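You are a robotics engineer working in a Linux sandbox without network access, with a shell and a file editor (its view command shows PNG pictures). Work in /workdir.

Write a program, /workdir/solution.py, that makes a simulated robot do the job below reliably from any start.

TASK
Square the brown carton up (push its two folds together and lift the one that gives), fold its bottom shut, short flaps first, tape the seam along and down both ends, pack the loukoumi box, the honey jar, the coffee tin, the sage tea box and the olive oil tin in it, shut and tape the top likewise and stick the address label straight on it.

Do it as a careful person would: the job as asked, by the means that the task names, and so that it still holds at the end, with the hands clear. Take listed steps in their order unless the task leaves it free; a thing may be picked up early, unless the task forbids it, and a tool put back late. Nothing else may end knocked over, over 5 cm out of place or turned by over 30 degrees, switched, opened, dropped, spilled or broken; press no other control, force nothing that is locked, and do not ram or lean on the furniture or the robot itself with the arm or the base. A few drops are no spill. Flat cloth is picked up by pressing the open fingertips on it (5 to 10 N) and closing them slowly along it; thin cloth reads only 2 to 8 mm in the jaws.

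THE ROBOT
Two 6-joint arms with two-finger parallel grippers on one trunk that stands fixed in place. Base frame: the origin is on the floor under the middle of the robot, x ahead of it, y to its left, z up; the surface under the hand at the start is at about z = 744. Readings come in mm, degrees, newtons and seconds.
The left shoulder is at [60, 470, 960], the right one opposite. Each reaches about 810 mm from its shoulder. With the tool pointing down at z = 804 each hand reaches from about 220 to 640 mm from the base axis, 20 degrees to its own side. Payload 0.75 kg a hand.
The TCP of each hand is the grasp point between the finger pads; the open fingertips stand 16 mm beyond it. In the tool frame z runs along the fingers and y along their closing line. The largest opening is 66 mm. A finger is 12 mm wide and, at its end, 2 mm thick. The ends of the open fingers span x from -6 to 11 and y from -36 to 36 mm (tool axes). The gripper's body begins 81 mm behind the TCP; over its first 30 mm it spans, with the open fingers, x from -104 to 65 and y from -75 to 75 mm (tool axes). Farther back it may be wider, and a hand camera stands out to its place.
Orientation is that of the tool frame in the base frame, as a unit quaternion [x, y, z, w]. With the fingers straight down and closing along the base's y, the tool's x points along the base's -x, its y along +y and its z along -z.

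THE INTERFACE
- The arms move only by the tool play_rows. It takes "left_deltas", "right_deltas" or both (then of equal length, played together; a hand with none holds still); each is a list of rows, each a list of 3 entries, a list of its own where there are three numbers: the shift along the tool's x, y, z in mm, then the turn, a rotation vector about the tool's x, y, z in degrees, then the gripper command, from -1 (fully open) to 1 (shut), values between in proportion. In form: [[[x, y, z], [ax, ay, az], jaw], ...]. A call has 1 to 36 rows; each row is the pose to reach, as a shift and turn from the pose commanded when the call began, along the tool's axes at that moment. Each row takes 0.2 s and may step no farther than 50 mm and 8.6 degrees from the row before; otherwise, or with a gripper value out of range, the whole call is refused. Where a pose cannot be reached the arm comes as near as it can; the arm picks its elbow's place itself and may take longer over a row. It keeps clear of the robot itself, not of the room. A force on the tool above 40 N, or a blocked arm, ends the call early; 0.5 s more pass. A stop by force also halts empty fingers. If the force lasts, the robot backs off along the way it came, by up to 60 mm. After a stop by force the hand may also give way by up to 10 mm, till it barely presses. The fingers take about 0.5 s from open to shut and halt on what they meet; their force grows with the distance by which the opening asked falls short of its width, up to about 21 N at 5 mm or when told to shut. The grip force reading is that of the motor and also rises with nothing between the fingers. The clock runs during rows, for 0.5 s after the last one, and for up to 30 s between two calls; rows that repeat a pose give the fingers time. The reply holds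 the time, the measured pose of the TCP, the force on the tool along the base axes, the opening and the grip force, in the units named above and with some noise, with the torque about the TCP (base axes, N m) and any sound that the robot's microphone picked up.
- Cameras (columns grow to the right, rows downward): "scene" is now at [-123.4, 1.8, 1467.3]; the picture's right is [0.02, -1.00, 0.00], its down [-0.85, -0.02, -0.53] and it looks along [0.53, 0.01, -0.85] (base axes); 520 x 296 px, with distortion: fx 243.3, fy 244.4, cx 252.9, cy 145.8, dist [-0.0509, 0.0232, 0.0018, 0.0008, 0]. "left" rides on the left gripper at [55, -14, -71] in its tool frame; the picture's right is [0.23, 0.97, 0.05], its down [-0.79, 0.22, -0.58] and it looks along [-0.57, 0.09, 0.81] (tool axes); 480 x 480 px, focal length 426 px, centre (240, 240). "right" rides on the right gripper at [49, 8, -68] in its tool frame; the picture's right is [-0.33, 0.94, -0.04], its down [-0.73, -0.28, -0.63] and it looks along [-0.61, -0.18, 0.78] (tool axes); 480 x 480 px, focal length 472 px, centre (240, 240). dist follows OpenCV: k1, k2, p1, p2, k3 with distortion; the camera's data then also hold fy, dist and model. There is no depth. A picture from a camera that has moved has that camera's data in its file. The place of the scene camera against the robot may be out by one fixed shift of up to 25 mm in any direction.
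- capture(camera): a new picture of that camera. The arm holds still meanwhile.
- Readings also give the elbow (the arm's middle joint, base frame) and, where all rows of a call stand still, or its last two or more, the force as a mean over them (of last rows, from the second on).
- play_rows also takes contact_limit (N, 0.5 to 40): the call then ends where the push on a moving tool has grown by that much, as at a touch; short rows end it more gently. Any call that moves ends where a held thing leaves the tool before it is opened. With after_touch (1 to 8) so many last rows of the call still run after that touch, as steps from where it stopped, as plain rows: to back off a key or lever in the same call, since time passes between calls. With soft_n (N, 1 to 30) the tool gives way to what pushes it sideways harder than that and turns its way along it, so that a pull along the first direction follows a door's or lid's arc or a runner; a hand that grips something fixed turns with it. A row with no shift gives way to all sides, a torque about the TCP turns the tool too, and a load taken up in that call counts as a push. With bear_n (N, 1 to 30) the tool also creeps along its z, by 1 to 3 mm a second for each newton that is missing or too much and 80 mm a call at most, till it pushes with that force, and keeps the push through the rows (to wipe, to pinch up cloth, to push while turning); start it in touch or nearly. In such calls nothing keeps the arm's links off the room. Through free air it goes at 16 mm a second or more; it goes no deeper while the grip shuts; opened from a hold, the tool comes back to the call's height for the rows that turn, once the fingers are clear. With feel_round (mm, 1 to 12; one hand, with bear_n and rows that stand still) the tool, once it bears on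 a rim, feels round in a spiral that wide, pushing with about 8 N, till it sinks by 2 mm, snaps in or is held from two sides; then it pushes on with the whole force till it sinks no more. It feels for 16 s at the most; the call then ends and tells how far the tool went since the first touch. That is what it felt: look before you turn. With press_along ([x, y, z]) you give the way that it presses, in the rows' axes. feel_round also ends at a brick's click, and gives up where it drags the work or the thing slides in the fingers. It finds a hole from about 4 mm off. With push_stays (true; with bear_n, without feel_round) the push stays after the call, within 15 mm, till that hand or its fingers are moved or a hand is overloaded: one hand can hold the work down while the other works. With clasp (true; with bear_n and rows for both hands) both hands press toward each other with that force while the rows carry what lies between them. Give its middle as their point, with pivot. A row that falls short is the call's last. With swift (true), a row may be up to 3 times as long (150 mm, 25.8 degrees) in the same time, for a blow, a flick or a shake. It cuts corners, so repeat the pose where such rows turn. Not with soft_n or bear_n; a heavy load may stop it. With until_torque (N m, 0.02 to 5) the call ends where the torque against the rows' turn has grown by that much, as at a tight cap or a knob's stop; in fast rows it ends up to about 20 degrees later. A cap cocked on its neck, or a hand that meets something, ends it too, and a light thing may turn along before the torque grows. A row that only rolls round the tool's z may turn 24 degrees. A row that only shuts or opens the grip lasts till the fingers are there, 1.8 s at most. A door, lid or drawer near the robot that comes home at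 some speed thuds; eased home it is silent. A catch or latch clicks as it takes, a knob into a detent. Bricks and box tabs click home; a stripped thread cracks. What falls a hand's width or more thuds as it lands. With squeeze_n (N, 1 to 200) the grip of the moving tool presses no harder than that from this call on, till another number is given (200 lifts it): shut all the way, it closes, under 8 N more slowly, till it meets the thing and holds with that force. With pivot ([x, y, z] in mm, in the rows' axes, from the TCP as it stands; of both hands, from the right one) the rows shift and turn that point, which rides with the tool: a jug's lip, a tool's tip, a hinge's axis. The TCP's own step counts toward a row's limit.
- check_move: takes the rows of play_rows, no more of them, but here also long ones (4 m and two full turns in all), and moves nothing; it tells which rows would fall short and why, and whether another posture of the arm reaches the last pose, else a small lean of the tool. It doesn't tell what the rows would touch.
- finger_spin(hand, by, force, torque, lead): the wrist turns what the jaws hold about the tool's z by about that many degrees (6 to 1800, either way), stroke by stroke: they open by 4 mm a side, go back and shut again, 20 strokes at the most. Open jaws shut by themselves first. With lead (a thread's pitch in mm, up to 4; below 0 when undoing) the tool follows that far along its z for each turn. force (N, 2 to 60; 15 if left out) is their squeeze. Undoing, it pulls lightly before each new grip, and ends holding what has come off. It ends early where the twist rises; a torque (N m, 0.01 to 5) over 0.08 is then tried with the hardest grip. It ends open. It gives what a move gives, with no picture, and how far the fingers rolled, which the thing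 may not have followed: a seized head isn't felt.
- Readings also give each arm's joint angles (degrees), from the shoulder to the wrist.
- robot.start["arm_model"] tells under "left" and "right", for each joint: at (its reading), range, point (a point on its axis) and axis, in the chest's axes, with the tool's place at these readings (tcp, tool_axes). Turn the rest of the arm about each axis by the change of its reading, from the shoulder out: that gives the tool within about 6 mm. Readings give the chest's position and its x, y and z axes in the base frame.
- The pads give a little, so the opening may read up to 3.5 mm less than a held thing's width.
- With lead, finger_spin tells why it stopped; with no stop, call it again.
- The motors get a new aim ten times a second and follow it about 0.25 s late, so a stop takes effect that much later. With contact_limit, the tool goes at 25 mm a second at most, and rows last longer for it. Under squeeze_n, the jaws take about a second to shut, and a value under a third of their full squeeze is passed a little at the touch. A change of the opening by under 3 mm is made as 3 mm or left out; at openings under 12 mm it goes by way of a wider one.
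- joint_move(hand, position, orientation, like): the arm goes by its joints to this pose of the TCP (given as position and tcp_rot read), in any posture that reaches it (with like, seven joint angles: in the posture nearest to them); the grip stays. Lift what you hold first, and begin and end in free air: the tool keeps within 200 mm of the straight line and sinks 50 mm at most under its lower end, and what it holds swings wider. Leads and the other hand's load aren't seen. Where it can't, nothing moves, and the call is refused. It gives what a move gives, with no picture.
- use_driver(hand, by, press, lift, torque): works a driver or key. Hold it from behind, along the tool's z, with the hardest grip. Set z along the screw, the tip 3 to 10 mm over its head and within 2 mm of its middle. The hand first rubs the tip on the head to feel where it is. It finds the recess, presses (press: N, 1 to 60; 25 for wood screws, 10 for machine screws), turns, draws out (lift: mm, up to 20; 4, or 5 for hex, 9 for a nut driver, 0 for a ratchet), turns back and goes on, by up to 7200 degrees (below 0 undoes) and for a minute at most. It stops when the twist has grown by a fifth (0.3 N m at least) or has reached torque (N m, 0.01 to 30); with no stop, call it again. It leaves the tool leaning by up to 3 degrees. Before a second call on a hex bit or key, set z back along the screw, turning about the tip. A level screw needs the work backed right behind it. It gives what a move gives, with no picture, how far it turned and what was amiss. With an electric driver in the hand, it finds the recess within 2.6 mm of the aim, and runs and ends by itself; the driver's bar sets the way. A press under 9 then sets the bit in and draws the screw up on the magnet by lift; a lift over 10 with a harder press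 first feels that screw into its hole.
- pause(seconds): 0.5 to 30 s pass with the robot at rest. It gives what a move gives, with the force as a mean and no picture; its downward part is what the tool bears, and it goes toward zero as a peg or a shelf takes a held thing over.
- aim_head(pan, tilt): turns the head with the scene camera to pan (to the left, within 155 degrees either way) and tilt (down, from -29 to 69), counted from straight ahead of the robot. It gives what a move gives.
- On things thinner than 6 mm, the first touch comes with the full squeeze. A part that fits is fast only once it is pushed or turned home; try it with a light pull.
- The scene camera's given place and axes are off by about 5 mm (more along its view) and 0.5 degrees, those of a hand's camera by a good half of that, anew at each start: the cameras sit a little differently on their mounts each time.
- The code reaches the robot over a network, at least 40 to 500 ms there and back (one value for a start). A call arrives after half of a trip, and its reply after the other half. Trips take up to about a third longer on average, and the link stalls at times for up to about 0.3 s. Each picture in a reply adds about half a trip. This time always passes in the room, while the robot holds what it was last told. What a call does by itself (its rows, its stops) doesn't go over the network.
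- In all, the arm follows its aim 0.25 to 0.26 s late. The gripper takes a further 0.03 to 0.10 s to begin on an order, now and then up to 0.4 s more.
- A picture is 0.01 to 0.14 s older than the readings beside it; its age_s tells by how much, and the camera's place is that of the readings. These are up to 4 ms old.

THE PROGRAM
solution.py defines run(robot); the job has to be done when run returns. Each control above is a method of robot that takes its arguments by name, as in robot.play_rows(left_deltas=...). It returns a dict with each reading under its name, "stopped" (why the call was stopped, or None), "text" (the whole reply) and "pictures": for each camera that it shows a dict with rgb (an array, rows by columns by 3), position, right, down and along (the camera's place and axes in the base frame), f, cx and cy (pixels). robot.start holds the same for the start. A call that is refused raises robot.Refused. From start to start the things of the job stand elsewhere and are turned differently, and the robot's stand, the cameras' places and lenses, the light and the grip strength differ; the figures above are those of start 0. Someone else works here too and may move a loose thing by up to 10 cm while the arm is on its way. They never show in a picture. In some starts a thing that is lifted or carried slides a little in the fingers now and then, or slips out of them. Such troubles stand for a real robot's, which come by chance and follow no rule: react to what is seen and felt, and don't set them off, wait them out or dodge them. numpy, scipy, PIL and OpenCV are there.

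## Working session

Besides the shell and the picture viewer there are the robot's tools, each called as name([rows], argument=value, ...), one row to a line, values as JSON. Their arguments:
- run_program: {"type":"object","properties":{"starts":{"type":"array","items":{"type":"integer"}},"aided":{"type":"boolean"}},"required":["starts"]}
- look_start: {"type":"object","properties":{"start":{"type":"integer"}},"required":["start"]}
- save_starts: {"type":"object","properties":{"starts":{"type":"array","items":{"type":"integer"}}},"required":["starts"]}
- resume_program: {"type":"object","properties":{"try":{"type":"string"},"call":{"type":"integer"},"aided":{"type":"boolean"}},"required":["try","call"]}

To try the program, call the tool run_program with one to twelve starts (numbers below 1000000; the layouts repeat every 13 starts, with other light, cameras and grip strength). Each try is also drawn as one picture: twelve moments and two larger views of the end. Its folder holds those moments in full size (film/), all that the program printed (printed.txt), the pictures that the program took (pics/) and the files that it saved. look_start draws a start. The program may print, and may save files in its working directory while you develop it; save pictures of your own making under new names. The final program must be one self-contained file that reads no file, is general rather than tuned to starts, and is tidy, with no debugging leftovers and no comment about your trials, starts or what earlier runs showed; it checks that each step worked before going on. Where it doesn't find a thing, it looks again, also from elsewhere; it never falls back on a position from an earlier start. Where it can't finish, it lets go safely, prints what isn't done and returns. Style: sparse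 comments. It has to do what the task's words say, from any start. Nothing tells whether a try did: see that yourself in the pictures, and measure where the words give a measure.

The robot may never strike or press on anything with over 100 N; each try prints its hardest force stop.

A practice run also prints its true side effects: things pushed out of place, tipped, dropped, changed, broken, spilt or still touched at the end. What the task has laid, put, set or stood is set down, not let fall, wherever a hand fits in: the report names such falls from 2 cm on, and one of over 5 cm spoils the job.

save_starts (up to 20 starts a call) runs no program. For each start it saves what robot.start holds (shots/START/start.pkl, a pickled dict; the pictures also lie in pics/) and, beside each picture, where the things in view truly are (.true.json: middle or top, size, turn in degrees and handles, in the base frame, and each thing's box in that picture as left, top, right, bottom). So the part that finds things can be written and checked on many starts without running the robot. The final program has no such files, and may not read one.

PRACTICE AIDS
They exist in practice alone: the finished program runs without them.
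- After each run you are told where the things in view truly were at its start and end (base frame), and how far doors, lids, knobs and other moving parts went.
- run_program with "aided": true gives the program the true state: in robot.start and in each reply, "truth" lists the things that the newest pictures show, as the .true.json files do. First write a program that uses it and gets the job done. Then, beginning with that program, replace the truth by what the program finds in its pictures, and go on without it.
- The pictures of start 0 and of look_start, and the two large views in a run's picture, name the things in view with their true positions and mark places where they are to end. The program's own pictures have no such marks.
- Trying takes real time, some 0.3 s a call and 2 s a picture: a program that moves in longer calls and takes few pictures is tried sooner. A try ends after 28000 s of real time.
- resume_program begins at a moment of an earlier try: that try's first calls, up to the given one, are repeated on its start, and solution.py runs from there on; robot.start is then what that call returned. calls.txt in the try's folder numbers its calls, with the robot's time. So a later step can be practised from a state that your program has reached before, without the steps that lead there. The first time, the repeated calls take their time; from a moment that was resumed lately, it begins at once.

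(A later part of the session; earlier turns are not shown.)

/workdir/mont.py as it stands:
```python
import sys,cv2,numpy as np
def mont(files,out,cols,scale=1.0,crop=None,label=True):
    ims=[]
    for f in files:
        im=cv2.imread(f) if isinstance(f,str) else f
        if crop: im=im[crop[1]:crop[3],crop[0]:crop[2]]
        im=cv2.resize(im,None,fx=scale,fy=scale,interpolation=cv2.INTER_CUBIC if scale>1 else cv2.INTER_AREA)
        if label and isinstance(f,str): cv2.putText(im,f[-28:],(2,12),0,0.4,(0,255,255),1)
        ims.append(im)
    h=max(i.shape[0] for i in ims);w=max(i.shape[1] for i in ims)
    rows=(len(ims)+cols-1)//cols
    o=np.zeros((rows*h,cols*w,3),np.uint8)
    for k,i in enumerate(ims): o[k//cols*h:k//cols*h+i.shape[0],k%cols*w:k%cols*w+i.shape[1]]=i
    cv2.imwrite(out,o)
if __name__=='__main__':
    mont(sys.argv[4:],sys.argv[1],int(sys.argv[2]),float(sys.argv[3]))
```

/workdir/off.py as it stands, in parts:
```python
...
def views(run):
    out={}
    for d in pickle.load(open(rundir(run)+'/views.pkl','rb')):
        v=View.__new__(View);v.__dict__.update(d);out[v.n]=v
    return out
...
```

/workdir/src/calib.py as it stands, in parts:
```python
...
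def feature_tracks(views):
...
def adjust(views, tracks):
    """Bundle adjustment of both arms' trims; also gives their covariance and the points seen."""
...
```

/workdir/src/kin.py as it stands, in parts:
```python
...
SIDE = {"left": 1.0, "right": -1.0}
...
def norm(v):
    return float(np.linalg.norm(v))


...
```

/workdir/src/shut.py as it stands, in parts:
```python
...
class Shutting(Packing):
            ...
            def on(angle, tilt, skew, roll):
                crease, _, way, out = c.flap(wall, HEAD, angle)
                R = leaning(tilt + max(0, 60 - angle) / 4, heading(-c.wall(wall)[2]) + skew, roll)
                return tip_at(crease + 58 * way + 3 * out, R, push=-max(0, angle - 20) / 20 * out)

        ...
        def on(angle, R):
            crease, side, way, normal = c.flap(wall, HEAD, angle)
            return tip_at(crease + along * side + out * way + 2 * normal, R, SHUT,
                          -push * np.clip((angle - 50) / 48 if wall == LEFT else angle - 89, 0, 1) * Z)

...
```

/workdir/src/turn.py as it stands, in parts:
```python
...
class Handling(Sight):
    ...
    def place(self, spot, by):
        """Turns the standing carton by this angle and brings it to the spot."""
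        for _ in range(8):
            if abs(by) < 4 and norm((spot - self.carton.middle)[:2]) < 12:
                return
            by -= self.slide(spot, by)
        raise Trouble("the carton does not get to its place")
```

run_program(starts=[0,1,2,3,4,5,6,7,8,9,10,11], aided=true)

```text
start 0: the program ran to its end; ended at 147 s after 60 calls; force stops 0; side effects: none; picture: runs/067_start0/film.png
truly, at the start (base frame, mm): loukoumi box middle [358.0, 102.0, 761.0], turned 27.0 degrees; brown carton inside top [418.0, -147.0, 828.0], turned -81.0 degrees; honey jar middle [561.0, 271.0, 775.0], turned -93.0 degrees; coffee tin middle [426.0, 236.0, 782.0], turned 5.0 degrees; sage tea box middle [335.0, 230.0, 779.0], turned -167.0 degrees; olive oil tin middle [671.0, 144.0, 782.0], turned -80.0 degrees; address label middle [486.0, 102.0, 819.0], turned -76.0 degrees; brown carton left bottom flap middle [370.0, -115.0, 753.0], turned to 0.0 degrees (shut 90.0, open 0.0); brown carton front bottom flap middle [372.0, -155.0, 746.0], turned to 0.0 degrees (shut 90.0, open 0.0); label feeder middle [511.0, 108.0, 782.0], turned -76.0 degrees; brown carton left wall middle [456.0, -101.0, 753.0], turned to 2.0 degrees (shut 90.0, open 0.0); brown carton back bottom flap middle [398.0, -313.0, 756.0], turned to 0.0 degrees (shut 90.0, open 0.0); brown carton left top flap middle [542.0, -87.0, 753.0], turned to 0.0 degrees (shut 90.0, open 0.0); brown carton back wall middle [488.0, -298.0, 756.0], turned to 178.0 degrees (shut 90.0, open 0.0); brown carton front top flap middle [552.0, -126.0, 746.0], turned to 0.0 degrees (shut 90.0, open 0.0); brown carton back top flap middle [578.0, -284.0, 756.0], turned to 0.0 degrees (shut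 90.0, open 0.0)
truly, at the end (base frame, mm): brown carton middle [462.0, -140.0, 746.0], turned -81.0 degrees; loukoumi box middle [358.0, 102.0, 761.0], turned 27.0 degrees; honey jar middle [561.0, 271.0, 775.0], turned -93.0 degrees; coffee tin middle [426.0, 236.0, 782.0], turned 5.0 degrees; sage tea box middle [335.0, 230.0, 779.0], turned -167.0 degrees; address label middle [486.0, 102.0, 819.0], turned -76.0 degrees; brown carton right bottom flap middle [408.0, -352.0, 749.0], turned to -0.0 degrees (shut 90.0, open 0.0); brown carton back bottom flap middle [398.0, -313.0, 756.0], turned to 0.0 degrees (shut 90.0, open 0.0); brown carton back wall middle [488.0, -298.0, 756.0], turned to 178.0 degrees (shut 90.0, open 0.0); red tape gun middle [618.0, -587.0, 773.0], turned 40.0 degrees; brown carton back top flap middle [578.0, -284.0, 756.0], turned to 0.0 degrees (shut 90.0, open 0.0); brown carton front bottom flap middle [372.0, -155.0, 746.0], turned to 0.0 degrees (shut 90.0, open 0.0)
truly, parts that move: brown carton left bottom flap turns from 90 (shut) to 0 (open) degrees: 0 at the start, 0 to 0 on the way, 0 at the end; brown carton front bottom flap turns from 90 (shut) to 0 (open) degrees: 0 at the start, 0 to 0 on the way, 0 at the end; brown carton left wall turns from 90 (shut) to 0 (open) degrees: 2 at the start, 2 to 2 on the way, 2 at the end; brown carton back bottom flap turns from 90 (shut) to 0 (open) degrees: 0 at the start, 0 to 0 on the way, 0 at the end; brown carton left top flap turns from 90 (shut) to 0 (open) degrees: 0 at the start, 0 to 0 on the way, 0 at the end; brown carton back wall turns from 90 (shut) to 0 (open) degrees: 178 at the start, 178 to 178 on the way, 178 at the end; brown carton front top flap turns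 from 90 (shut) to 0 (open) degrees: 0 at the start, 0 to 0 on the way, 0 at the end; brown carton back top flap turns from 90 (shut) to 0 (open) degrees: 0 at the start, 0 to 0 on the way, 0 at the end

start 1: the program ran to its end; ended at 161 s after 60 calls; force stops 0; side effects: none; picture: runs/067_start1/film.png
truly, at the start (base frame, mm): brown carton middle [457.0, -129.0, 734.0], turned -91.0 degrees; loukoumi box middle [330.0, 147.0, 750.0], turned -108.0 degrees; brown carton inside top [412.0, -129.0, 816.0], turned -91.0 degrees; honey jar middle [419.0, 130.0, 764.0], turned -179.0 degrees; coffee tin middle [550.0, 115.0, 766.0], turned -69.0 degrees; sage tea box middle [400.0, 317.0, 768.0], turned -157.0 degrees; olive oil tin middle [270.0, 275.0, 766.0], turned 2.0 degrees; address label middle [519.0, 220.0, 808.0], turned -86.0 degrees; brown carton left bottom flap middle [370.0, -88.0, 741.0], turned to 0.0 degrees (shut 90.0, open 0.0); brown carton front bottom flap middle [365.0, -128.0, 734.0], turned to 0.0 degrees (shut 90.0, open 0.0); label feeder middle [545.0, 222.0, 770.0], turned -86.0 degrees; brown carton left wall middle [458.0, -89.0, 741.0], turned to 2.0 degrees (shut 90.0, open 0.0); brown carton back bottom flap middle [363.0, -288.0, 744.0], turned to 0.0 degrees (shut 90.0, open 0.0); brown carton back wall middle [454.0, -289.0, 744.0], turned to 178.0 degrees (shut 90.0, open 0.0); brown carton left top flap middle [545.0, -91.0, 741.0], turned to 0.0 degrees (shut 90.0, open 0.0); brown carton front top flap middle [548.0, -131.0, 734.0], turned to 0.0 degrees (shut 90.0, open 0.0)
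truly, at the end (base frame, mm): brown carton middle [457.0, -129.0, 734.0], turned -91.0 degrees; loukoumi box middle [330.0, 147.0, 750.0], turned -108.0 degrees; honey jar middle [419.0, 130.0, 764.0], turned -179.0 degrees; coffee tin middle [550.0, 115.0, 766.0], turned -69.0 degrees; sage tea box middle [400.0, 317.0, 768.0], turned -157.0 degrees; olive oil tin middle [270.0, 275.0, 766.0], turned 2.0 degrees; address label middle [519.0, 220.0, 808.0], turned -86.0 degrees; red tape gun middle [481.0, -536.0, 761.0], turned -33.0 degrees; brown carton right bottom flap middle [366.0, -328.0, 737.0], turned to -0.0 degrees (shut 90.0, open 0.0); brown carton back bottom flap middle [363.0, -288.0, 744.0], turned to 0.0 degrees (shut 90.0, open 0.0); brown carton right wall middle [453.0, -330.0, 737.0], turned to 2.0 degrees (shut 90.0, open 0.0); brown carton back wall middle [454.0, -289.0, 744.0], turned to 178.0 degrees (shut 90.0, open 0.0); brown carton right top flap middle [541.0, -331.0, 737.0], turned to -0.0 degrees (shut 90.0, open 0.0); brown carton back top flap middle [545.0, -291.0, 744.0], turned to 0.0 degrees (shut 90.0, open 0.0); label feeder middle [545.0, 222.0, 770.0], turned -86.0 degrees
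truly, parts that move: brown carton left bottom flap turns from 90 (shut) to 0 (open) degrees: 0 at the start, 0 to 0 on the way, 0 at the end; brown carton front bottom flap turns from 90 (shut) to 0 (open) degrees: 0 at the start, 0 to 0 on the way, 0 at the end; brown carton left wall turns from 90 (shut) to 0 (open) degrees: 2 at the start, 2 to 2 on the way, 2 at the end; brown carton back bottom flap turns from 90 (shut) to 0 (open) degrees: 0 at the start, 0 to 0 on the way, 0 at the end; brown carton back wall turns from 90 (shut) to 0 (open) degrees: 178 at the start, 178 to 178 on the way, 178 at the end; brown carton left top flap turns from 90 (shut) to 0 (open) degrees: 0 at the start, 0 to 0 on the way, 0 at the end; brown carton front top flap turns from 90 (shut) to 0 (open) degrees: 0 at the start, 0 to 0 on the way, 0 at the end; brown carton back top flap turns from 90 (shut) to 0 (open) degrees: 0 at the start, 0 to 0 on the way, 0 at the end

start 2: the program ran to its end; ended at 174 s after 60 calls; force stops 0; side effects: none; picture: runs/067_start2/film.png
truly, at the start (base frame, mm): loukoumi box middle [449.0, 97.0, 759.0], turned 67.0 degrees; brown carton inside top [385.0, -204.0, 827.0], turned -77.0 degrees; honey jar middle [397.0, 288.0, 777.0], turned 61.0 degrees; coffee tin middle [449.0, 226.0, 778.0], turned 116.0 degrees; sage tea box middle [521.0, 31.0, 776.0], turned -22.0 degrees; olive oil tin middle [603.0, 247.0, 778.0], turned -44.0 degrees; address label middle [540.0, 130.0, 819.0], turned -85.0 degrees; wind shield middle [426.0, 755.0, 789.0], turned 6.0 degrees; notched rail middle [434.0, 735.0, 775.0], turned 4.0 degrees; notched rail middle [437.0, 700.0, 775.0], turned 4.0 degrees; slotted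 rack middle [429.0, 721.0, 753.0], turned 6.0 degrees; brown carton left bottom flap middle [334.0, -175.0, 752.0], turned to 0.0 degrees (shut 90.0, open 0.0); brown carton front bottom flap middle [339.0, -215.0, 745.0], turned to 0.0 degrees (shut 90.0, open 0.0); brown carton left wall middle [419.0, -154.0, 752.0], turned to 2.0 degrees (shut 90.0, open 0.0); brown carton back bottom flap middle [377.0, -370.0, 755.0], turned to 0.0 degrees (shut 90.0, open 0.0); brown carton left top flap middle [504.0, -134.0, 752.0], turned to 0.0 degrees (shut 90.0, open 0.0)
truly, at the end (base frame, mm): brown carton middle [428.0, -193.0, 745.0], turned -77.0 degrees; loukoumi box middle [449.0, 97.0, 759.0], turned 67.0 degrees; honey jar middle [397.0, 288.0, 777.0], turned 61.0 degrees; coffee tin middle [449.0, 226.0, 778.0], turned 116.0 degrees; sage tea box middle [521.0, 31.0, 776.0], turned -22.0 degrees; olive oil tin middle [603.0, 247.0, 778.0], turned -44.0 degrees; address label middle [540.0, 130.0, 819.0], turned -85.0 degrees; brown carton back bottom flap middle [377.0, -370.0, 755.0], turned to 0.0 degrees (shut 90.0, open 0.0); brown carton back wall middle [466.0, -349.0, 755.0], turned to 178.0 degrees (shut 90.0, open 0.0); brown carton back top flap middle [554.0, -328.0, 755.0], turned to 0.0 degrees (shut 90.0, open 0.0); red tape gun middle [635.0, -548.0, 773.0], turned 16.0 degrees; brown carton left wall middle [419.0, -154.0, 752.0], turned to 2.0 degrees (shut 90.0, open 0.0)
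truly, parts that move: brown carton left bottom flap turns from 90 (shut) to 0 (open) degrees: 0 at the start, 0 to 0 on the way, 0 at the end; brown carton front bottom flap turns from 90 (shut) to 0 (open) degrees: 0 at the start, 0 to 0 on the way, 0 at the end; brown carton left wall turns from 90 (shut) to 0 (open) degrees: 2 at the start, 2 to 2 on the way, 2 at the end; brown carton back bottom flap turns from 90 (shut) to 0 (open) degrees: 0 at the start, 0 to 0 on the way, 0 at the end; brown carton left top flap turns from 90 (shut) to 0 (open) degrees: 0 at the start, 0 to 0 on the way, 0 at the end; brown carton back wall turns from 90 (shut) to 0 (open) degrees: 178 at the start, 178 to 178 on the way, 178 at the end; brown carton front top flap turns from 90 (shut) to 0 (open) degrees: 0 at the start, 0 to 0 on the way, 0 at the end; brown carton back top flap turns from 90 (shut) to 0 (open) degrees: 0 at the start, 0 to 0 on the way, 0 at the end

start 3: the program ran to its end; ended at 150 s after 60 calls; force stops 0; side effects: none; picture: runs/067_start3/film.png
truly, at the start (base frame, mm): loukoumi box middle [358.0, 63.0, 760.0], turned 173.0 degrees; brown carton inside top [393.0, -199.0, 826.0], turned -73.0 degrees; honey jar middle [461.0, 13.0, 772.0], turned -168.0 degrees; coffee tin middle [420.0, 298.0, 779.0], turned -4.0 degrees; sage tea box middle [583.0, 60.0, 778.0], turned 40.0 degrees; olive oil tin middle [387.0, 153.0, 779.0], turned -159.0 degrees; address label middle [595.0, 176.0, 817.0], turned -103.0 degrees; wind shield middle [585.0, 743.0, 792.0], turned -29.0 degrees; notched rail middle [548.0, 676.0, 777.0], turned -29.0 degrees; notched rail middle [566.0, 710.0, 777.0], turned -29.0 degrees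; slotted rack middle [566.0, 710.0, 753.0], turned -29.0 degrees; brown carton front bottom flap middle [348.0, -213.0, 744.0], turned to 0.0 degrees (shut 90.0, open 0.0); brown carton left bottom flap middle [340.0, -173.0, 751.0], turned to 0.0 degrees (shut 90.0, open 0.0); brown carton left wall middle [424.0, -147.0, 751.0], turned to 2.0 degrees (shut 90.0, open 0.0); brown carton back bottom flap middle [396.0, -365.0, 753.0], turned to 0.0 degrees (shut 90.0, open 0.0); brown carton back wall middle [483.0, -338.0, 753.0], turned to 178.0 degrees (shut 90.0, open 0.0)
truly, at the end (base frame, mm): loukoumi box middle [358.0, 63.0, 760.0], turned 173.0 degrees; honey jar middle [461.0, 13.0, 772.0], turned -168.0 degrees; coffee tin middle [420.0, 298.0, 779.0], turned -4.0 degrees; sage tea box middle [583.0, 60.0, 778.0], turned 40.0 degrees; olive oil tin middle [387.0, 153.0, 779.0], turned -159.0 degrees; address label middle [595.0, 176.0, 817.0], turned -103.0 degrees; red tape gun middle [426.0, -562.0, 771.0], turned 40.0 degrees; brown carton back bottom flap middle [396.0, -365.0, 753.0], turned to 0.0 degrees (shut 90.0, open 0.0); brown carton back wall middle [483.0, -338.0, 753.0], turned to 178.0 degrees (shut 90.0, open 0.0); brown carton back top flap middle [571.0, -311.0, 753.0], turned to 0.0 degrees (shut 90.0, open 0.0)
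truly, parts that move: brown carton front bottom flap turns from 90 (shut) to 0 (open) degrees: 0 at the start, 0 to 0 on the way, 0 at the end; brown carton left bottom flap turns from 90 (shut) to 0 (open) degrees: 0 at the start, 0 to 0 on the way, 0 at the end; brown carton left wall turns from 90 (shut) to 0 (open) degrees: 2 at the start, 2 to 2 on the way, 2 at the end; brown carton back bottom flap turns from 90 (shut) to 0 (open) degrees: 0 at the start, 0 to 0 on the way, 0 at the end; brown carton back wall turns from 90 (shut) to 0 (open) degrees: 178 at the start, 178 to 178 on the way, 178 at the end; brown carton left top flap turns from 90 (shut) to 0 (open) degrees: 0 at the start, 0 to 0 on the way, 0 at the end; brown carton front top flap turns from 90 (shut) to 0 (open) degrees: 0 at the start, 0 to 0 on the way, 0 at the end; brown carton back top flap turns from 90 (shut) to 0 (open) degrees: 0 at the start, 0 to 0 on the way, 0 at the end

start 4: the program ran to its end; ended at 144 s after 60 calls; force stops 0; side effects: none; picture: runs/067_start4/film.png
truly, at the start (base frame, mm): brown carton middle [390.0, -136.0, 732.0], turned -97.0 degrees; loukoumi box middle [420.0, 97.0, 747.0], turned -3.0 degrees; brown carton inside top [346.0, -131.0, 814.0], turned -97.0 degrees; honey jar middle [545.0, 193.0, 764.0], turned -148.0 degrees; coffee tin middle [626.0, 147.0, 769.0], turned 13.0 degrees; sage tea box middle [335.0, 221.0, 766.0], turned -85.0 degrees; olive oil tin middle [404.0, 190.0, 769.0], turned 115.0 degrees; address label middle [553.0, 41.0, 806.0], turned -103.0 degrees; brown carton left bottom flap middle [308.0, -86.0, 739.0], turned to 0.0 degrees (shut 90.0, open 0.0); brown carton front bottom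 flap middle [299.0, -126.0, 732.0], turned to 0.0 degrees (shut 90.0, open 0.0); brown carton left wall middle [395.0, -96.0, 739.0], turned to 2.0 degrees (shut 90.0, open 0.0); label feeder middle [578.0, 36.0, 768.0], turned -103.0 degrees; brown carton back bottom flap middle [281.0, -284.0, 742.0], turned to 0.0 degrees (shut 90.0, open 0.0); brown carton left top flap middle [482.0, -107.0, 739.0], turned to 0.0 degrees (shut 90.0, open 0.0); brown carton back wall middle [372.0, -295.0, 742.0], turned to 178.0 degrees (shut 90.0, open 0.0); brown carton front top flap middle [481.0, -147.0, 732.0], turned to 0.0 degrees (shut 90.0, open 0.0)
truly, at the end (base frame, mm): brown carton middle [390.0, -136.0, 732.0], turned -97.0 degrees; loukoumi box middle [420.0, 97.0, 747.0], turned -3.0 degrees; honey jar middle [545.0, 193.0, 764.0], turned -148.0 degrees; sage tea box middle [335.0, 221.0, 766.0], turned -85.0 degrees; olive oil tin middle [404.0, 190.0, 769.0], turned 115.0 degrees; address label middle [553.0, 41.0, 806.0], turned -103.0 degrees; red tape gun middle [400.0, -601.0, 759.0], turned 10.0 degrees; brown carton back wall middle [372.0, -295.0, 742.0], turned to 178.0 degrees (shut 90.0, open 0.0); brown carton right top flap middle [454.0, -345.0, 735.0], turned to -0.0 degrees (shut 90.0, open 0.0); brown carton back top flap middle [462.0, -306.0, 742.0], turned to 0.0 degrees (shut 90.0, open 0.0)
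truly, parts that move: brown carton left bottom flap turns from 90 (shut) to 0 (open) degrees: 0 at the start, 0 to 0 on the way, 0 at the end; brown carton front bottom flap turns from 90 (shut) to 0 (open) degrees: 0 at the start, 0 to 0 on the way, 0 at the end; brown carton left wall turns from 90 (shut) to 0 (open) degrees: 2 at the start, 2 to 2 on the way, 2 at the end; brown carton back bottom flap turns from 90 (shut) to 0 (open) degrees: 0 at the start, 0 to 0 on the way, 0 at the end; brown carton left top flap turns from 90 (shut) to 0 (open) degrees: 0 at the start, 0 to 0 on the way, 0 at the end; brown carton back wall turns from 90 (shut) to 0 (open) degrees: 178 at the start, 178 to 178 on the way, 178 at the end; brown carton front top flap turns from 90 (shut) to 0 (open) degrees: 0 at the start, 0 to 0 on the way, 0 at the end; brown carton back top flap turns from 90 (shut) to 0 (open) degrees: 0 at the start, 0 to 0 on the way, 0 at the end

start 5: the program ran to its end; ended at 146 s after 60 calls; force stops 0; side effects: none; picture: runs/067_start5/film.png
truly, at the start (base frame, mm): brown carton middle [494.0, -184.0, 741.0], turned -95.0 degrees; loukoumi box middle [431.0, 92.0, 755.0], turned 173.0 degrees; brown carton inside top [450.0, -179.0, 823.0], turned -95.0 degrees; honey jar middle [307.0, 100.0, 772.0], turned -133.0 degrees; coffee tin middle [357.0, 285.0, 777.0], turned 4.0 degrees; sage tea box middle [567.0, 227.0, 773.0], turned -168.0 degrees; olive oil tin middle [439.0, 173.0, 777.0], turned -158.0 degrees; address label middle [575.0, 116.0, 815.0], turned -103.0 degrees; brown carton left bottom flap middle [411.0, -135.0, 748.0], turned to 0.0 degrees (shut 90.0, open 0.0); brown carton front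 bottom flap middle [403.0, -175.0, 741.0], turned to 0.0 degrees (shut 90.0, open 0.0); brown carton left wall middle [498.0, -144.0, 748.0], turned to 2.0 degrees (shut 90.0, open 0.0); brown carton back bottom flap middle [388.0, -334.0, 751.0], turned to 0.0 degrees (shut 90.0, open 0.0); brown carton back wall middle [479.0, -343.0, 751.0], turned to 178.0 degrees (shut 90.0, open 0.0); brown carton left top flap middle [585.0, -152.0, 748.0], turned to 0.0 degrees (shut 90.0, open 0.0); brown carton front top flap middle [585.0, -192.0, 741.0], turned to 0.0 degrees (shut 90.0, open 0.0); brown carton back top flap middle [570.0, -351.0, 751.0], turned to 0.0 degrees (shut 90.0, open 0.0)
truly, at the end (base frame, mm): brown carton middle [494.0, -184.0, 741.0], turned -95.0 degrees; loukoumi box middle [431.0, 92.0, 755.0], turned 173.0 degrees; honey jar middle [307.0, 100.0, 772.0], turned -133.0 degrees; coffee tin middle [357.0, 285.0, 777.0], turned 4.0 degrees; sage tea box middle [567.0, 227.0, 773.0], turned -168.0 degrees; olive oil tin middle [439.0, 173.0, 777.0], turned -158.0 degrees; address label middle [575.0, 116.0, 815.0], turned -103.0 degrees; brown carton right bottom flap middle [388.0, -374.0, 744.0], turned to -0.0 degrees (shut 90.0, open 0.0); brown carton back bottom flap middle [388.0, -334.0, 751.0], turned to 0.0 degrees (shut 90.0, open 0.0); brown carton back wall middle [479.0, -343.0, 751.0], turned to 178.0 degrees (shut 90.0, open 0.0); red tape gun middle [529.0, -574.0, 768.0], turned 8.0 degrees; brown carton back top flap middle [570.0, -351.0, 751.0], turned to 0.0 degrees (shut 90.0, open 0.0); brown carton front bottom flap middle [403.0, -175.0, 741.0], turned to 0.0 degrees (shut 90.0, open 0.0)
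truly, parts that move: brown carton left bottom flap turns from 90 (shut) to 0 (open) degrees: 0 at the start, 0 to 0 on the way, 0 at the end; brown carton front bottom flap turns from 90 (shut) to 0 (open) degrees: 0 at the start, 0 to 0 on the way, 0 at the end; brown carton left wall turns from 90 (shut) to 0 (open) degrees: 2 at the start, 2 to 2 on the way, 2 at the end; brown carton back bottom flap turns from 90 (shut) to 0 (open) degrees: 0 at the start, 0 to 0 on the way, 0 at the end; brown carton back wall turns from 90 (shut) to 0 (open) degrees: 178 at the start, 178 to 178 on the way, 178 at the end; brown carton left top flap turns from 90 (shut) to 0 (open) degrees: 0 at the start, 0 to 0 on the way, 0 at the end; brown carton front top flap turns from 90 (shut) to 0 (open) degrees: 0 at the start, 0 to 0 on the way, 0 at the end; brown carton back top flap turns from 90 (shut) to 0 (open) degrees: 0 at the start, 0 to 0 on the way, 0 at the end

start 6: the program ran to its end; ended at 159 s after 60 calls; force stops 0; side effects: none; picture: runs/067_start6/film.png
truly, at the start (base frame, mm): loukoumi box middle [293.0, 139.0, 747.0], turned 126.0 degrees; brown carton inside top [270.0, -165.0, 815.0], turned -110.0 degrees; honey jar middle [382.0, 77.0, 762.0], turned 154.0 degrees; coffee tin middle [436.0, 216.0, 765.0], turned 58.0 degrees; sage tea box middle [415.0, 337.0, 764.0], turned 27.0 degrees; olive oil tin middle [314.0, 350.0, 765.0], turned -105.0 degrees; address label middle [579.0, 48.0, 806.0], turned -64.0 degrees; brown carton left wall middle [326.0, -142.0, 740.0], turned to 2.0 degrees (shut 90.0, open 0.0); brown carton left bottom flap middle [244.0, -113.0, 740.0], turned to 0.0 degrees (shut 90.0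, open 0.0); brown carton left top flap middle [408.0, -172.0, 740.0], turned to 0.0 degrees (shut 90.0, open 0.0); brown carton front top flap middle [398.0, -211.0, 733.0], turned to 0.0 degrees (shut 90.0, open 0.0); brown carton back wall middle [258.0, -330.0, 742.0], turned to 178.0 degrees (shut 90.0, open 0.0); brown carton back bottom flap middle [172.0, -300.0, 742.0], turned to 0.0 degrees (shut 90.0, open 0.0); brown carton back top flap middle [344.0, -361.0, 742.0], turned to 0.0 degrees (shut 90.0, open 0.0); label feeder middle [602.0, 59.0, 769.0], turned -64.0 degrees
truly, at the end (base frame, mm): brown carton middle [312.0, -180.0, 733.0], turned -110.0 degrees; loukoumi box middle [293.0, 139.0, 747.0], turned 126.0 degrees; honey jar middle [382.0, 77.0, 762.0], turned 154.0 degrees; coffee tin middle [436.0, 216.0, 765.0], turned 58.0 degrees; sage tea box middle [415.0, 337.0, 764.0], turned 27.0 degrees; olive oil tin middle [314.0, 350.0, 765.0], turned -105.0 degrees; address label middle [579.0, 48.0, 806.0], turned -64.0 degrees; red tape gun middle [403.0, -586.0, 760.0], turned 4.0 degrees; brown carton front top flap middle [398.0, -211.0, 733.0], turned to 0.0 degrees (shut 90.0, open 0.0); brown carton left top flap middle [408.0, -172.0, 740.0], turned to 0.0 degrees (shut 90.0, open 0.0); brown carton left wall middle [326.0, -142.0, 740.0], turned to 2.0 degrees (shut 90.0, open 0.0)
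truly, parts that move: brown carton left wall turns from 90 (shut) to 0 (open) degrees: 2 at the start, 2 to 2 on the way, 2 at the end; brown carton left bottom flap turns from 90 (shut) to 0 (open) degrees: 0 at the start, 0 to 0 on the way, 0 at the end; brown carton left top flap turns from 90 (shut) to 0 (open) degrees: 0 at the start, 0 to 0 on the way, 0 at the end; brown carton front top flap turns from 90 (shut) to 0 (open) degrees: 0 at the start, 0 to 0 on the way, 0 at the end; brown carton back wall turns from 90 (shut) to 0 (open) degrees: 178 at the start, 178 to 178 on the way, 178 at the end; brown carton back bottom flap turns from 90 (shut) to 0 (open) degrees: 0 at the start, 0 to 0 on the way, 0 at the end; brown carton back top flap turns from 90 (shut) to 0 (open) degrees: 0 at the start, 0 to 0 on the way, 0 at the end; brown carton right top flap turns from 90 (shut) to 0 (open) degrees: -0 at the start, -0 to -0 on the way, -0 at the end

start 7: the program ran to its end; ended at 146 s after 60 calls; force stops 0; side effects: none; picture: runs/067_start7/film.png
truly, at the start (base frame, mm): loukoumi box middle [457.0, -18.0, 758.0], turned -104.0 degrees; brown carton inside top [324.0, -199.0, 824.0], turned -94.0 degrees; honey jar middle [342.0, 134.0, 773.0], turned -47.0 degrees; coffee tin middle [450.0, 245.0, 779.0], turned -13.0 degrees; sage tea box middle [356.0, 223.0, 776.0], turned 66.0 degrees; olive oil tin middle [518.0, 182.0, 779.0], turned -124.0 degrees; address label middle [563.0, 23.0, 816.0], turned -103.0 degrees; label feeder middle [588.0, 18.0, 778.0], turned -103.0 degrees; brown carton left bottom flap middle [284.0, -156.0, 749.0], turned to 0.0 degrees (shut 90.0, open 0.0); brown carton left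 wall middle [371.0, -162.0, 749.0], turned to 2.0 degrees (shut 90.0, open 0.0); brown carton front bottom flap middle [277.0, -196.0, 742.0], turned to 0.0 degrees (shut 90.0, open 0.0); brown carton left top flap middle [459.0, -169.0, 749.0], turned to 0.0 degrees (shut 90.0, open 0.0); brown carton front top flap middle [459.0, -209.0, 742.0], turned to 0.0 degrees (shut 90.0, open 0.0); brown carton back bottom flap middle [265.0, -355.0, 752.0], turned to 0.0 degrees (shut 90.0, open 0.0); brown carton back wall middle [356.0, -362.0, 752.0], turned to 178.0 degrees (shut 90.0, open 0.0); brown carton back top flap middle [447.0, -369.0, 752.0], turned to 0.0 degrees (shut 90.0, open 0.0)
truly, at the end (base frame, mm): loukoumi box middle [457.0, -18.0, 758.0], turned -104.0 degrees; honey jar middle [342.0, 134.0, 773.0], turned -47.0 degrees; coffee tin middle [450.0, 245.0, 779.0], turned -13.0 degrees; sage tea box middle [356.0, 223.0, 776.0], turned 66.0 degrees; olive oil tin middle [518.0, 182.0, 779.0], turned -124.0 degrees; address label middle [563.0, 23.0, 816.0], turned -103.0 degrees; red tape gun middle [348.0, -620.0, 769.0], turned 28.0 degrees; brown carton back wall middle [356.0, -362.0, 752.0], turned to 178.0 degrees (shut 90.0, open 0.0); brown carton back top flap middle [447.0, -369.0, 752.0], turned to 0.0 degrees (shut 90.0, open 0.0)
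truly, parts that move: brown carton left bottom flap turns from 90 (shut) to 0 (open) degrees: 0 at the start, 0 to 0 on the way, 0 at the end; brown carton left wall turns from 90 (shut) to 0 (open) degrees: 2 at the start, 2 to 2 on the way, 2 at the end; brown carton front bottom flap turns from 90 (shut) to 0 (open) degrees: 0 at the start, 0 to 0 on the way, 0 at the end; brown carton left top flap turns from 90 (shut) to 0 (open) degrees: 0 at the start, 0 to 0 on the way, 0 at the end; brown carton front top flap turns from 90 (shut) to 0 (open) degrees: 0 at the start, 0 to 0 on the way, 0 at the end; brown carton back bottom flap turns from 90 (shut) to 0 (open) degrees: 0 at the start, 0 to 0 on the way, 0 at the end; brown carton back wall turns from 90 (shut) to 0 (open) degrees: 178 at the start, 178 to 178 on the way, 178 at the end; brown carton back top flap turns from 90 (shut) to 0 (open) degrees: 0 at the start, 0 to 0 on the way, 0 at the end

start 8: the program ran to its end; ended at 164 s after 60 calls; force stops 0; side effects: none; picture: runs/067_start8/film.png
truly, at the start (base frame, mm): loukoumi box middle [338.0, 90.0, 748.0], turned -1.0 degrees; brown carton inside top [401.0, -185.0, 814.0], turned -87.0 degrees; honey jar middle [553.0, 243.0, 764.0], turned 12.0 degrees; coffee tin middle [425.0, 229.0, 766.0], turned 162.0 degrees; sage tea box middle [333.0, 235.0, 766.0], turned -49.0 degrees; olive oil tin middle [420.0, 41.0, 766.0], turned 59.0 degrees; address label middle [539.0, 100.0, 806.0], turned -82.0 degrees; wind shield middle [540.0, 729.0, 778.0], turned -5.0 degrees; notched rail middle [536.0, 693.0, 764.0], turned -5.0 degrees; notched rail middle [533.0, 657.0, 764.0], turned -5.0 degrees; brown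 carton left bottom flap middle [356.0, -147.0, 739.0], turned to 0.0 degrees (shut 90.0, open 0.0); slotted rack middle [536.0, 693.0, 741.0], turned -5.0 degrees; brown carton front bottom flap middle [354.0, -187.0, 733.0], turned to 0.0 degrees (shut 90.0, open 0.0); brown carton left wall middle [444.0, -143.0, 739.0], turned to 2.0 degrees (shut 90.0, open 0.0); brown carton back bottom flap middle [362.0, -347.0, 742.0], turned to 0.0 degrees (shut 90.0, open 0.0); brown carton left top flap middle [531.0, -139.0, 739.0], turned to 0.0 degrees (shut 90.0, open 0.0)
truly, at the end (base frame, mm): brown carton middle [445.0, -183.0, 733.0], turned -87.0 degrees; loukoumi box middle [338.0, 90.0, 748.0], turned -1.0 degrees; honey jar middle [553.0, 243.0, 764.0], turned 12.0 degrees; coffee tin middle [425.0, 229.0, 766.0], turned 162.0 degrees; sage tea box middle [333.0, 235.0, 766.0], turned -49.0 degrees; olive oil tin middle [420.0, 41.0, 766.0], turned 59.0 degrees; address label middle [539.0, 100.0, 806.0], turned -82.0 degrees; red tape gun middle [351.0, -632.0, 760.0], turned 8.0 degrees; brown carton back bottom flap middle [362.0, -347.0, 742.0], turned to 0.0 degrees (shut 90.0, open 0.0); brown carton back wall middle [453.0, -343.0, 742.0], turned to 178.0 degrees (shut 90.0, open 0.0); brown carton back top flap middle [544.0, -338.0, 742.0], turned to 0.0 degrees (shut 90.0, open 0.0); brown carton front bottom flap middle [354.0, -187.0, 733.0], turned to 0.0 degrees (shut 90.0, open 0.0)
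truly, parts that move: brown carton left bottom flap turns from 90 (shut) to 0 (open) degrees: 0 at the start, 0 to 0 on the way, 0 at the end; brown carton front bottom flap turns from 90 (shut) to 0 (open) degrees: 0 at the start, 0 to 0 on the way, 0 at the end; brown carton left wall turns from 90 (shut) to 0 (open) degrees: 2 at the start, 2 to 2 on the way, 2 at the end; brown carton back bottom flap turns from 90 (shut) to 0 (open) degrees: 0 at the start, 0 to 0 on the way, 0 at the end; brown carton left top flap turns from 90 (shut) to 0 (open) degrees: 0 at the start, 0 to 0 on the way, 0 at the end; brown carton back wall turns from 90 (shut) to 0 (open) degrees: 178 at the start, 178 to 178 on the way, 178 at the end; brown carton back top flap turns from 90 (shut) to 0 (open) degrees: 0 at the start, 0 to 0 on the way, 0 at the end; brown carton front top flap turns from 90 (shut) to 0 (open) degrees: 0 at the start, 0 to 0 on the way, 0 at the end

start 9: the program ran to its end; ended at 148 s after 60 calls; force stops 0; side effects: none; picture: runs/067_start9/film.png
truly, at the start (base frame, mm): brown carton middle [413.0, -163.0, 732.0], turned -124.0 degrees; loukoumi box middle [318.0, 124.0, 748.0], turned -92.0 degrees; brown carton inside top [375.0, -139.0, 814.0], turned -124.0 degrees; honey jar middle [311.0, 305.0, 764.0], turned -83.0 degrees; coffee tin middle [536.0, 244.0, 764.0], turned 155.0 degrees; sage tea box middle [414.0, 277.0, 767.0], turned 136.0 degrees; olive oil tin middle [404.0, 88.0, 764.0], turned -55.0 degrees; address label middle [573.0, 97.0, 805.0], turned -100.0 degrees; brown carton left wall middle [435.0, -130.0, 739.0], turned to 2.0 degrees (shut 90.0, open 0.0); brown carton left bottom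 flap middle [362.0, -81.0, 739.0], turned to 0.0 degrees (shut 90.0, open 0.0); brown carton front bottom flap middle [336.0, -113.0, 732.0], turned to 0.0 degrees (shut 90.0, open 0.0); brown carton left top flap middle [508.0, -178.0, 739.0], turned to 0.0 degrees (shut 90.0, open 0.0); brown carton front top flap middle [489.0, -214.0, 732.0], turned to 0.0 degrees (shut 90.0, open 0.0); brown carton back wall middle [324.0, -296.0, 742.0], turned to 178.0 degrees (shut 90.0, open 0.0); brown carton back bottom flap middle [248.0, -246.0, 742.0], turned to 0.0 degrees (shut 90.0, open 0.0); brown carton back top flap middle [400.0, -347.0, 742.0], turned to 0.0 degrees (shut 90.0, open 0.0)
truly, at the end (base frame, mm): brown carton middle [413.0, -163.0, 732.0], turned -124.0 degrees; loukoumi box middle [318.0, 124.0, 748.0], turned -92.0 degrees; honey jar middle [311.0, 305.0, 764.0], turned -83.0 degrees; coffee tin middle [536.0, 244.0, 764.0], turned 155.0 degrees; sage tea box middle [414.0, 277.0, 767.0], turned 136.0 degrees; olive oil tin middle [404.0, 88.0, 764.0], turned -55.0 degrees; address label middle [573.0, 97.0, 805.0], turned -100.0 degrees; red tape gun middle [433.0, -575.0, 759.0], turned 53.0 degrees; brown carton right top flap middle [375.0, -378.0, 735.0], turned to -0.0 degrees (shut 90.0, open 0.0); brown carton back top flap middle [400.0, -347.0, 742.0], turned to 0.0 degrees (shut 90.0, open 0.0); brown carton back wall middle [324.0, -296.0, 742.0], turned to 178.0 degrees (shut 90.0, open 0.0); brown carton front top flap middle [489.0, -214.0, 732.0], turned to 0.0 degrees (shut 90.0, open 0.0)
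truly, parts that move: brown carton left wall turns from 90 (shut) to 0 (open) degrees: 2 at the start, 2 to 2 on the way, 2 at the end; brown carton left bottom flap turns from 90 (shut) to 0 (open) degrees: 0 at the start, 0 to 0 on the way, 0 at the end; brown carton front bottom flap turns from 90 (shut) to 0 (open) degrees: 0 at the start, 0 to 0 on the way, 0 at the end; brown carton left top flap turns from 90 (shut) to 0 (open) degrees: 0 at the start, 0 to 0 on the way, 0 at the end; brown carton front top flap turns from 90 (shut) to 0 (open) degrees: 0 at the start, 0 to 0 on the way, 0 at the end; brown carton back wall turns from 90 (shut) to 0 (open) degrees: 178 at the start, 178 to 178 on the way, 178 at the end; brown carton back bottom flap turns from 90 (shut) to 0 (open) degrees: 0 at the start, 0 to 0 on the way, 0 at the end; brown carton back top flap turns from 90 (shut) to 0 (open) degrees: 0 at the start, 0 to 0 on the way, 0 at the end

start 10: the program ran to its end; ended at 139 s after 60 calls; force stops 0; side effects: none; picture: runs/067_start10/film.png
truly, at the start (base frame, mm): loukoumi box middle [347.0, 160.0, 761.0], turned 122.0 degrees; brown carton inside top [454.0, -144.0, 827.0], turned -95.0 degrees; honey jar middle [489.0, 50.0, 773.0], turned -56.0 degrees; coffee tin middle [473.0, 127.0, 780.0], turned 110.0 degrees; sage tea box middle [418.0, 274.0, 780.0], turned 180.0 degrees; olive oil tin middle [611.0, 225.0, 780.0], turned -10.0 degrees; address label middle [663.0, 129.0, 818.0], turned -106.0 degrees; brown carton left bottom flap middle [415.0, -100.0, 752.0], turned to 0.0 degrees (shut 90.0, open 0.0); brown carton front bottom flap middle [407.0, -139.0, 745.0], turned to 0.0 degrees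 (shut 90.0, open 0.0); brown carton back bottom flap middle [393.0, -299.0, 754.0], turned to 0.0 degrees (shut 90.0, open 0.0); brown carton left wall middle [502.0, -107.0, 752.0], turned to 2.0 degrees (shut 90.0, open 0.0); brown carton back wall middle [484.0, -307.0, 754.0], turned to 178.0 degrees (shut 90.0, open 0.0); brown carton left top flap middle [589.0, -115.0, 752.0], turned to 0.0 degrees (shut 90.0, open 0.0); brown carton front top flap middle [589.0, -155.0, 745.0], turned to 0.0 degrees (shut 90.0, open 0.0); brown carton back top flap middle [575.0, -315.0, 754.0], turned to 0.0 degrees (shut 90.0, open 0.0); label feeder middle [688.0, 122.0, 781.0], turned -106.0 degrees
truly, at the end (base frame, mm): brown carton middle [498.0, -147.0, 745.0], turned -95.0 degrees; loukoumi box middle [347.0, 160.0, 761.0], turned 122.0 degrees; honey jar middle [489.0, 50.0, 773.0], turned -56.0 degrees; coffee tin middle [473.0, 127.0, 780.0], turned 110.0 degrees; sage tea box middle [418.0, 274.0, 780.0], turned 180.0 degrees; olive oil tin middle [611.0, 225.0, 780.0], turned -10.0 degrees; brown carton right bottom flap middle [394.0, -339.0, 748.0], turned to -0.0 degrees (shut 90.0, open 0.0); brown carton back bottom flap middle [393.0, -299.0, 754.0], turned to 0.0 degrees (shut 90.0, open 0.0); brown carton right wall middle [481.0, -347.0, 748.0], turned to 2.0 degrees (shut 90.0, open 0.0); brown carton back wall middle [484.0, -307.0, 754.0], turned to 178.0 degrees (shut 90.0, open 0.0); red tape gun middle [574.0, -521.0, 772.0], turned -11.0 degrees; brown carton right top flap middle [568.0, -354.0, 748.0], turned to -0.0 degrees (shut 90.0, open 0.0); brown carton back top flap middle [575.0, -315.0, 754.0], turned to 0.0 degrees (shut 90.0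, open 0.0)
truly, parts that move: brown carton left bottom flap turns from 90 (shut) to 0 (open) degrees: 0 at the start, 0 to 0 on the way, 0 at the end; brown carton front bottom flap turns from 90 (shut) to 0 (open) degrees: 0 at the start, 0 to 0 on the way, 0 at the end; brown carton back bottom flap turns from 90 (shut) to 0 (open) degrees: 0 at the start, 0 to 0 on the way, 0 at the end; brown carton left wall turns from 90 (shut) to 0 (open) degrees: 2 at the start, 2 to 2 on the way, 2 at the end; brown carton back wall turns from 90 (shut) to 0 (open) degrees: 178 at the start, 178 to 178 on the way, 178 at the end; brown carton left top flap turns from 90 (shut) to 0 (open) degrees: 0 at the start, 0 to 0 on the way, 0 at the end; brown carton front top flap turns from 90 (shut) to 0 (open) degrees: 0 at the start, 0 to 0 on the way, 0 at the end; brown carton back top flap turns from 90 (shut) to 0 (open) degrees: 0 at the start, 0 to 0 on the way, 0 at the end

start 11: the program ran to its end; ended at 160 s after 60 calls; force stops 0; side effects: none; picture: runs/067_start11/film.png
truly, at the start (base frame, mm): brown carton middle [495.0, -64.0, 741.0], turned -96.0 degrees; loukoumi box middle [436.0, 376.0, 756.0], turned 146.0 degrees; brown carton inside top [451.0, -60.0, 823.0], turned -96.0 degrees; honey jar middle [338.0, 278.0, 772.0], turned 80.0 degrees; coffee tin middle [572.0, 84.0, 777.0], turned -65.0 degrees; sage tea box middle [361.0, 137.0, 774.0], turned -27.0 degrees; olive oil tin middle [457.0, 148.0, 777.0], turned -100.0 degrees; address label middle [563.0, 202.0, 815.0], turned -79.0 degrees; brown carton back bottom flap middle [387.0, -214.0, 751.0], turned to 0.0 degrees (shut 90.0, open 0.0); brown carton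 front bottom flap middle [404.0, -55.0, 741.0], turned to 0.0 degrees (shut 90.0, open 0.0); brown carton left bottom flap middle [412.0, -15.0, 748.0], turned to 0.0 degrees (shut 90.0, open 0.0); brown carton back wall middle [478.0, -223.0, 751.0], turned to 178.0 degrees (shut 90.0, open 0.0); brown carton left wall middle [499.0, -25.0, 748.0], turned to 2.0 degrees (shut 90.0, open 0.0); brown carton back top flap middle [569.0, -233.0, 751.0], turned to 0.0 degrees (shut 90.0, open 0.0); brown carton front top flap middle [586.0, -74.0, 741.0], turned to 0.0 degrees (shut 90.0, open 0.0); brown carton left top flap middle [586.0, -34.0, 748.0], turned to 0.0 degrees (shut 90.0, open 0.0)
truly, at the end (base frame, mm): brown carton middle [495.0, -64.0, 741.0], turned -96.0 degrees; loukoumi box middle [436.0, 376.0, 756.0], turned 146.0 degrees; honey jar middle [338.0, 278.0, 772.0], turned 80.0 degrees; coffee tin middle [572.0, 84.0, 777.0], turned -65.0 degrees; sage tea box middle [361.0, 137.0, 774.0], turned -27.0 degrees; olive oil tin middle [457.0, 148.0, 777.0], turned -100.0 degrees; address label middle [563.0, 202.0, 815.0], turned -79.0 degrees; brown carton right bottom flap middle [387.0, -254.0, 744.0], turned to -0.0 degrees (shut 90.0, open 0.0); brown carton right wall middle [474.0, -264.0, 744.0], turned to 2.0 degrees (shut 90.0, open 0.0); brown carton back bottom flap middle [387.0, -214.0, 751.0], turned to 0.0 degrees (shut 90.0, open 0.0); brown carton back wall middle [478.0, -223.0, 751.0], turned to 178.0 degrees (shut 90.0, open 0.0); red tape gun middle [620.0, -471.0, 768.0], turned -10.0 degrees; brown carton back top flap middle [569.0, -233.0, 751.0], turned to 0.0 degrees (shut 90.0, open 0.0)
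truly, parts that move: brown carton back bottom flap turns from 90 (shut) to 0 (open) degrees: 0 at the start, 0 to 0 on the way, 0 at the end; brown carton front bottom flap turns from 90 (shut) to 0 (open) degrees: 0 at the start, 0 to 0 on the way, 0 at the end; brown carton left bottom flap turns from 90 (shut) to 0 (open) degrees: 0 at the start, 0 to 0 on the way, 0 at the end; brown carton back wall turns from 90 (shut) to 0 (open) degrees: 178 at the start, 178 to 178 on the way, 178 at the end; brown carton left wall turns from 90 (shut) to 0 (open) degrees: 2 at the start, 2 to 2 on the way, 2 at the end; brown carton back top flap turns from 90 (shut) to 0 (open) degrees: 0 at the start, 0 to 0 on the way, 0 at the end; brown carton front top flap turns from 90 (shut) to 0 (open) degrees: 0 at the start, 0 to 0 on the way, 0 at the end; brown carton left top flap turns from 90 (shut) to 0 (open) degrees: 0 at the start, 0 to 0 on the way, 0 at the end
```

run_program(starts=[12], aided=true)

```text
start 12: the program ran to its end; ended at 145 s after 60 calls; force stops 0; side effects: none; picture: runs/068_start12/film.png
truly, at the start (base frame, mm): loukoumi box middle [324.0, 170.0, 754.0], turned -137.0 degrees; brown carton inside top [405.0, -74.0, 820.0], turned -79.0 degrees; honey jar middle [502.0, 300.0, 768.0], turned -70.0 degrees; coffee tin middle [301.0, 334.0, 771.0], turned -174.0 degrees; sage tea box middle [430.0, 264.0, 772.0], turned -172.0 degrees; olive oil tin middle [426.0, 141.0, 771.0], turned 178.0 degrees; address label middle [566.0, 154.0, 812.0], turned -87.0 degrees; brown carton left bottom flap middle [355.0, -43.0, 745.0], turned to 0.0 degrees (shut 90.0, open 0.0); brown carton front bottom flap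 middle [359.0, -83.0, 738.0], turned to 0.0 degrees (shut 90.0, open 0.0); brown carton left wall middle [441.0, -26.0, 745.0], turned to 2.0 degrees (shut 90.0, open 0.0); brown carton left top flap middle [527.0, -9.0, 745.0], turned to 0.0 degrees (shut 90.0, open 0.0); brown carton back bottom flap middle [391.0, -240.0, 748.0], turned to 0.0 degrees (shut 90.0, open 0.0); brown carton front top flap middle [538.0, -47.0, 738.0], turned to 0.0 degrees (shut 90.0, open 0.0); brown carton back wall middle [480.0, -222.0, 748.0], turned to 178.0 degrees (shut 90.0, open 0.0); label feeder middle [592.0, 155.0, 774.0], turned -87.0 degrees; brown carton back top flap middle [570.0, -204.0, 748.0], turned to 0.0 degrees (shut 90.0, open 0.0)
truly, at the end (base frame, mm): brown carton middle [449.0, -65.0, 738.0], turned -79.0 degrees; loukoumi box middle [324.0, 170.0, 754.0], turned -137.0 degrees; honey jar middle [502.0, 300.0, 768.0], turned -70.0 degrees; coffee tin middle [301.0, 334.0, 771.0], turned -174.0 degrees; sage tea box middle [430.0, 264.0, 772.0], turned -172.0 degrees; olive oil tin middle [426.0, 141.0, 771.0], turned 178.0 degrees; address label middle [566.0, 154.0, 812.0], turned -87.0 degrees; brown carton right bottom flap middle [402.0, -279.0, 741.0], turned to -0.0 degrees (shut 90.0, open 0.0); red tape gun middle [576.0, -539.0, 765.0], turned 52.0 degrees; brown carton back bottom flap middle [391.0, -240.0, 748.0], turned to 0.0 degrees (shut 90.0, open 0.0); brown carton back wall middle [480.0, -222.0, 748.0], turned to 178.0 degrees (shut 90.0, open 0.0)
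truly, parts that move: brown carton left bottom flap turns from 90 (shut) to 0 (open) degrees: 0 at the start, 0 to 0 on the way, 0 at the end; brown carton front bottom flap turns from 90 (shut) to 0 (open) degrees: 0 at the start, 0 to 0 on the way, 0 at the end; brown carton left wall turns from 90 (shut) to 0 (open) degrees: 2 at the start, 2 to 2 on the way, 2 at the end; brown carton left top flap turns from 90 (shut) to 0 (open) degrees: 0 at the start, 0 to 0 on the way, 0 at the end; brown carton back bottom flap turns from 90 (shut) to 0 (open) degrees: 0 at the start, 0 to 0 on the way, 0 at the end; brown carton front top flap turns from 90 (shut) to 0 (open) degrees: 0 at the start, 0 to 0 on the way, 0 at the end; brown carton back wall turns from 90 (shut) to 0 (open) degrees: 178 at the start, 178 to 178 on the way, 178 at the end; brown carton back top flap turns from 90 (shut) to 0 (open) degrees: 0 at the start, 0 to 0 on the way, 0 at the end
```

```bash
cd /workdir && cat > mkcal.py <<'E'
from off import *
import time
for s in map(int,sys.argv[1:]):
    V=list(views(f'{67+(s==12)}:{s}').values());H=[v for v in V if v.hand];TR={}
    for v in V: TR.update(v.truth)
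    for h in SIDE:
        m=cv2.erode((np.percentile([v.rgb.max(2) for v in H if v.hand==h],80,axis=0)>70).astype(np.uint8),np.ones((15,15)))>0
        for v in H:
            if v.hand==h: v.free=m
    t=time.time();tr=feature_tracks(H);trims,cov,P=adjust(H,tr)
    for v in H: v.place(trims[int(v.hand=='right')])
    T=TR['honey jar']['foot_top_z'][0];L=TR['address label'];on=P[np.linalg.norm(P-L['centre'],axis=1)<45]
    print(s,len(tr),len(P),'%.0fs'%(time.time()-t),'label dz %.1f n %d'%(np.median(on[:,2])-T-75.5,len(on)),np.bincount([i for k in tr for i,_ in k],minlength=24)//10)
    pickle.dump(dict(V=[vars(v) for v in V],TR=TR,trims=trims,cov=cov,P=P,table=T,tracks=tr,mount={v.hand:v.mount for v in H}),open(f'cal/{s}.pkl','wb'))
E
cp -r cal old/cal; export OMP_NUM_THREADS=1; (python3 mkcal.py 0 1 2 3 4 5 6 > /tmp/a.txt & python3 mkcal.py 7 8 9 10 11 12 > /tmp/b.txt; wait; cat /tmp/a.txt /tmp/b.txt); python3 sheet.py 67:5 lr 1 999 8 0.4
```

```text
0 1395 1210 9s label dz 1.3 n 66 [27 37 18  8 37 35 23 18  6 29 15 22  1  0  6  6 13  5 23  8  2  9  2 19]
1 1260 1025 11s label dz -3.4 n 19 [30 31 14  5 28 26 14 17  9 23 14 10  4  1 13  5  9  0 22 14 15  2  3 24]
2 1045 893 8s label dz 1.7 n 36 [21 22 18  6 31 26 19 13  3 20 11 16  0  1  1  3 12  0 11  5  5  6  1 14]
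3 1271 1033 9s label dz -0.7 n 17 [26 27 17  5 32 25 17 10  5 25 11 12  2  2  5  9 17  8 22  2  3 13  4 19]
4 903 786 6s label dz 1.8 n 20 [20 17 10  6 24 22  7 14  5 17 10  8  1  0  3  3  9  0 14  5  5  4  0 14]
5 846 718 4s label dz 0.2 n 9 [25 14 17  3 24 18 10  6  5 20  1  6  0  3  3 12 10  4 17  0  0  4  2  9]
6 623 546 3s label dz -0.4 n 4 [12  8 13  4 18 26  2  7  0 25  0  3  0  0  0  2  6  5 16  1  0  1  0 14]
7 1160 1027 5s label dz 3.0 n 9 [25 23 21 16 35 27 12 20  1 25  2 12  1  2  4  7 11  5 17  1  1 12  2 14]
8 1467 1210 10s label dz -2.6 n 19 [29 29 16  9 30 28 11 24  5 29 16 11  7  6 10 15 31  5 29 10  7 17  9 25]
9 1225 880 7s label dz -0.5 n 21 [23 30 13  9 33 29 16 26  8 23 11 14  5  2  1  4  8  1 15  7  6 12  2 15]
10 992 760 5s label dz 0.6 n 18 [18 26 12  2 27 26 14  6  5 21  9 11  2  1  2  2 12  2 15  4  2  9  0 10]
11 1257 1044 9s label dz -1.6 n 7 [29 26 10  8 31 27 13  7  6 17 15 12  8  1  5 10 14  0 13 13  7 13  4 20]
12 867 701 6s label dz -2.0 n 5 [13 17  7  3 21 16 10 12  5 13  9 11  1  2  1  8  8  5 16  6  0  3  3 11]
24
```

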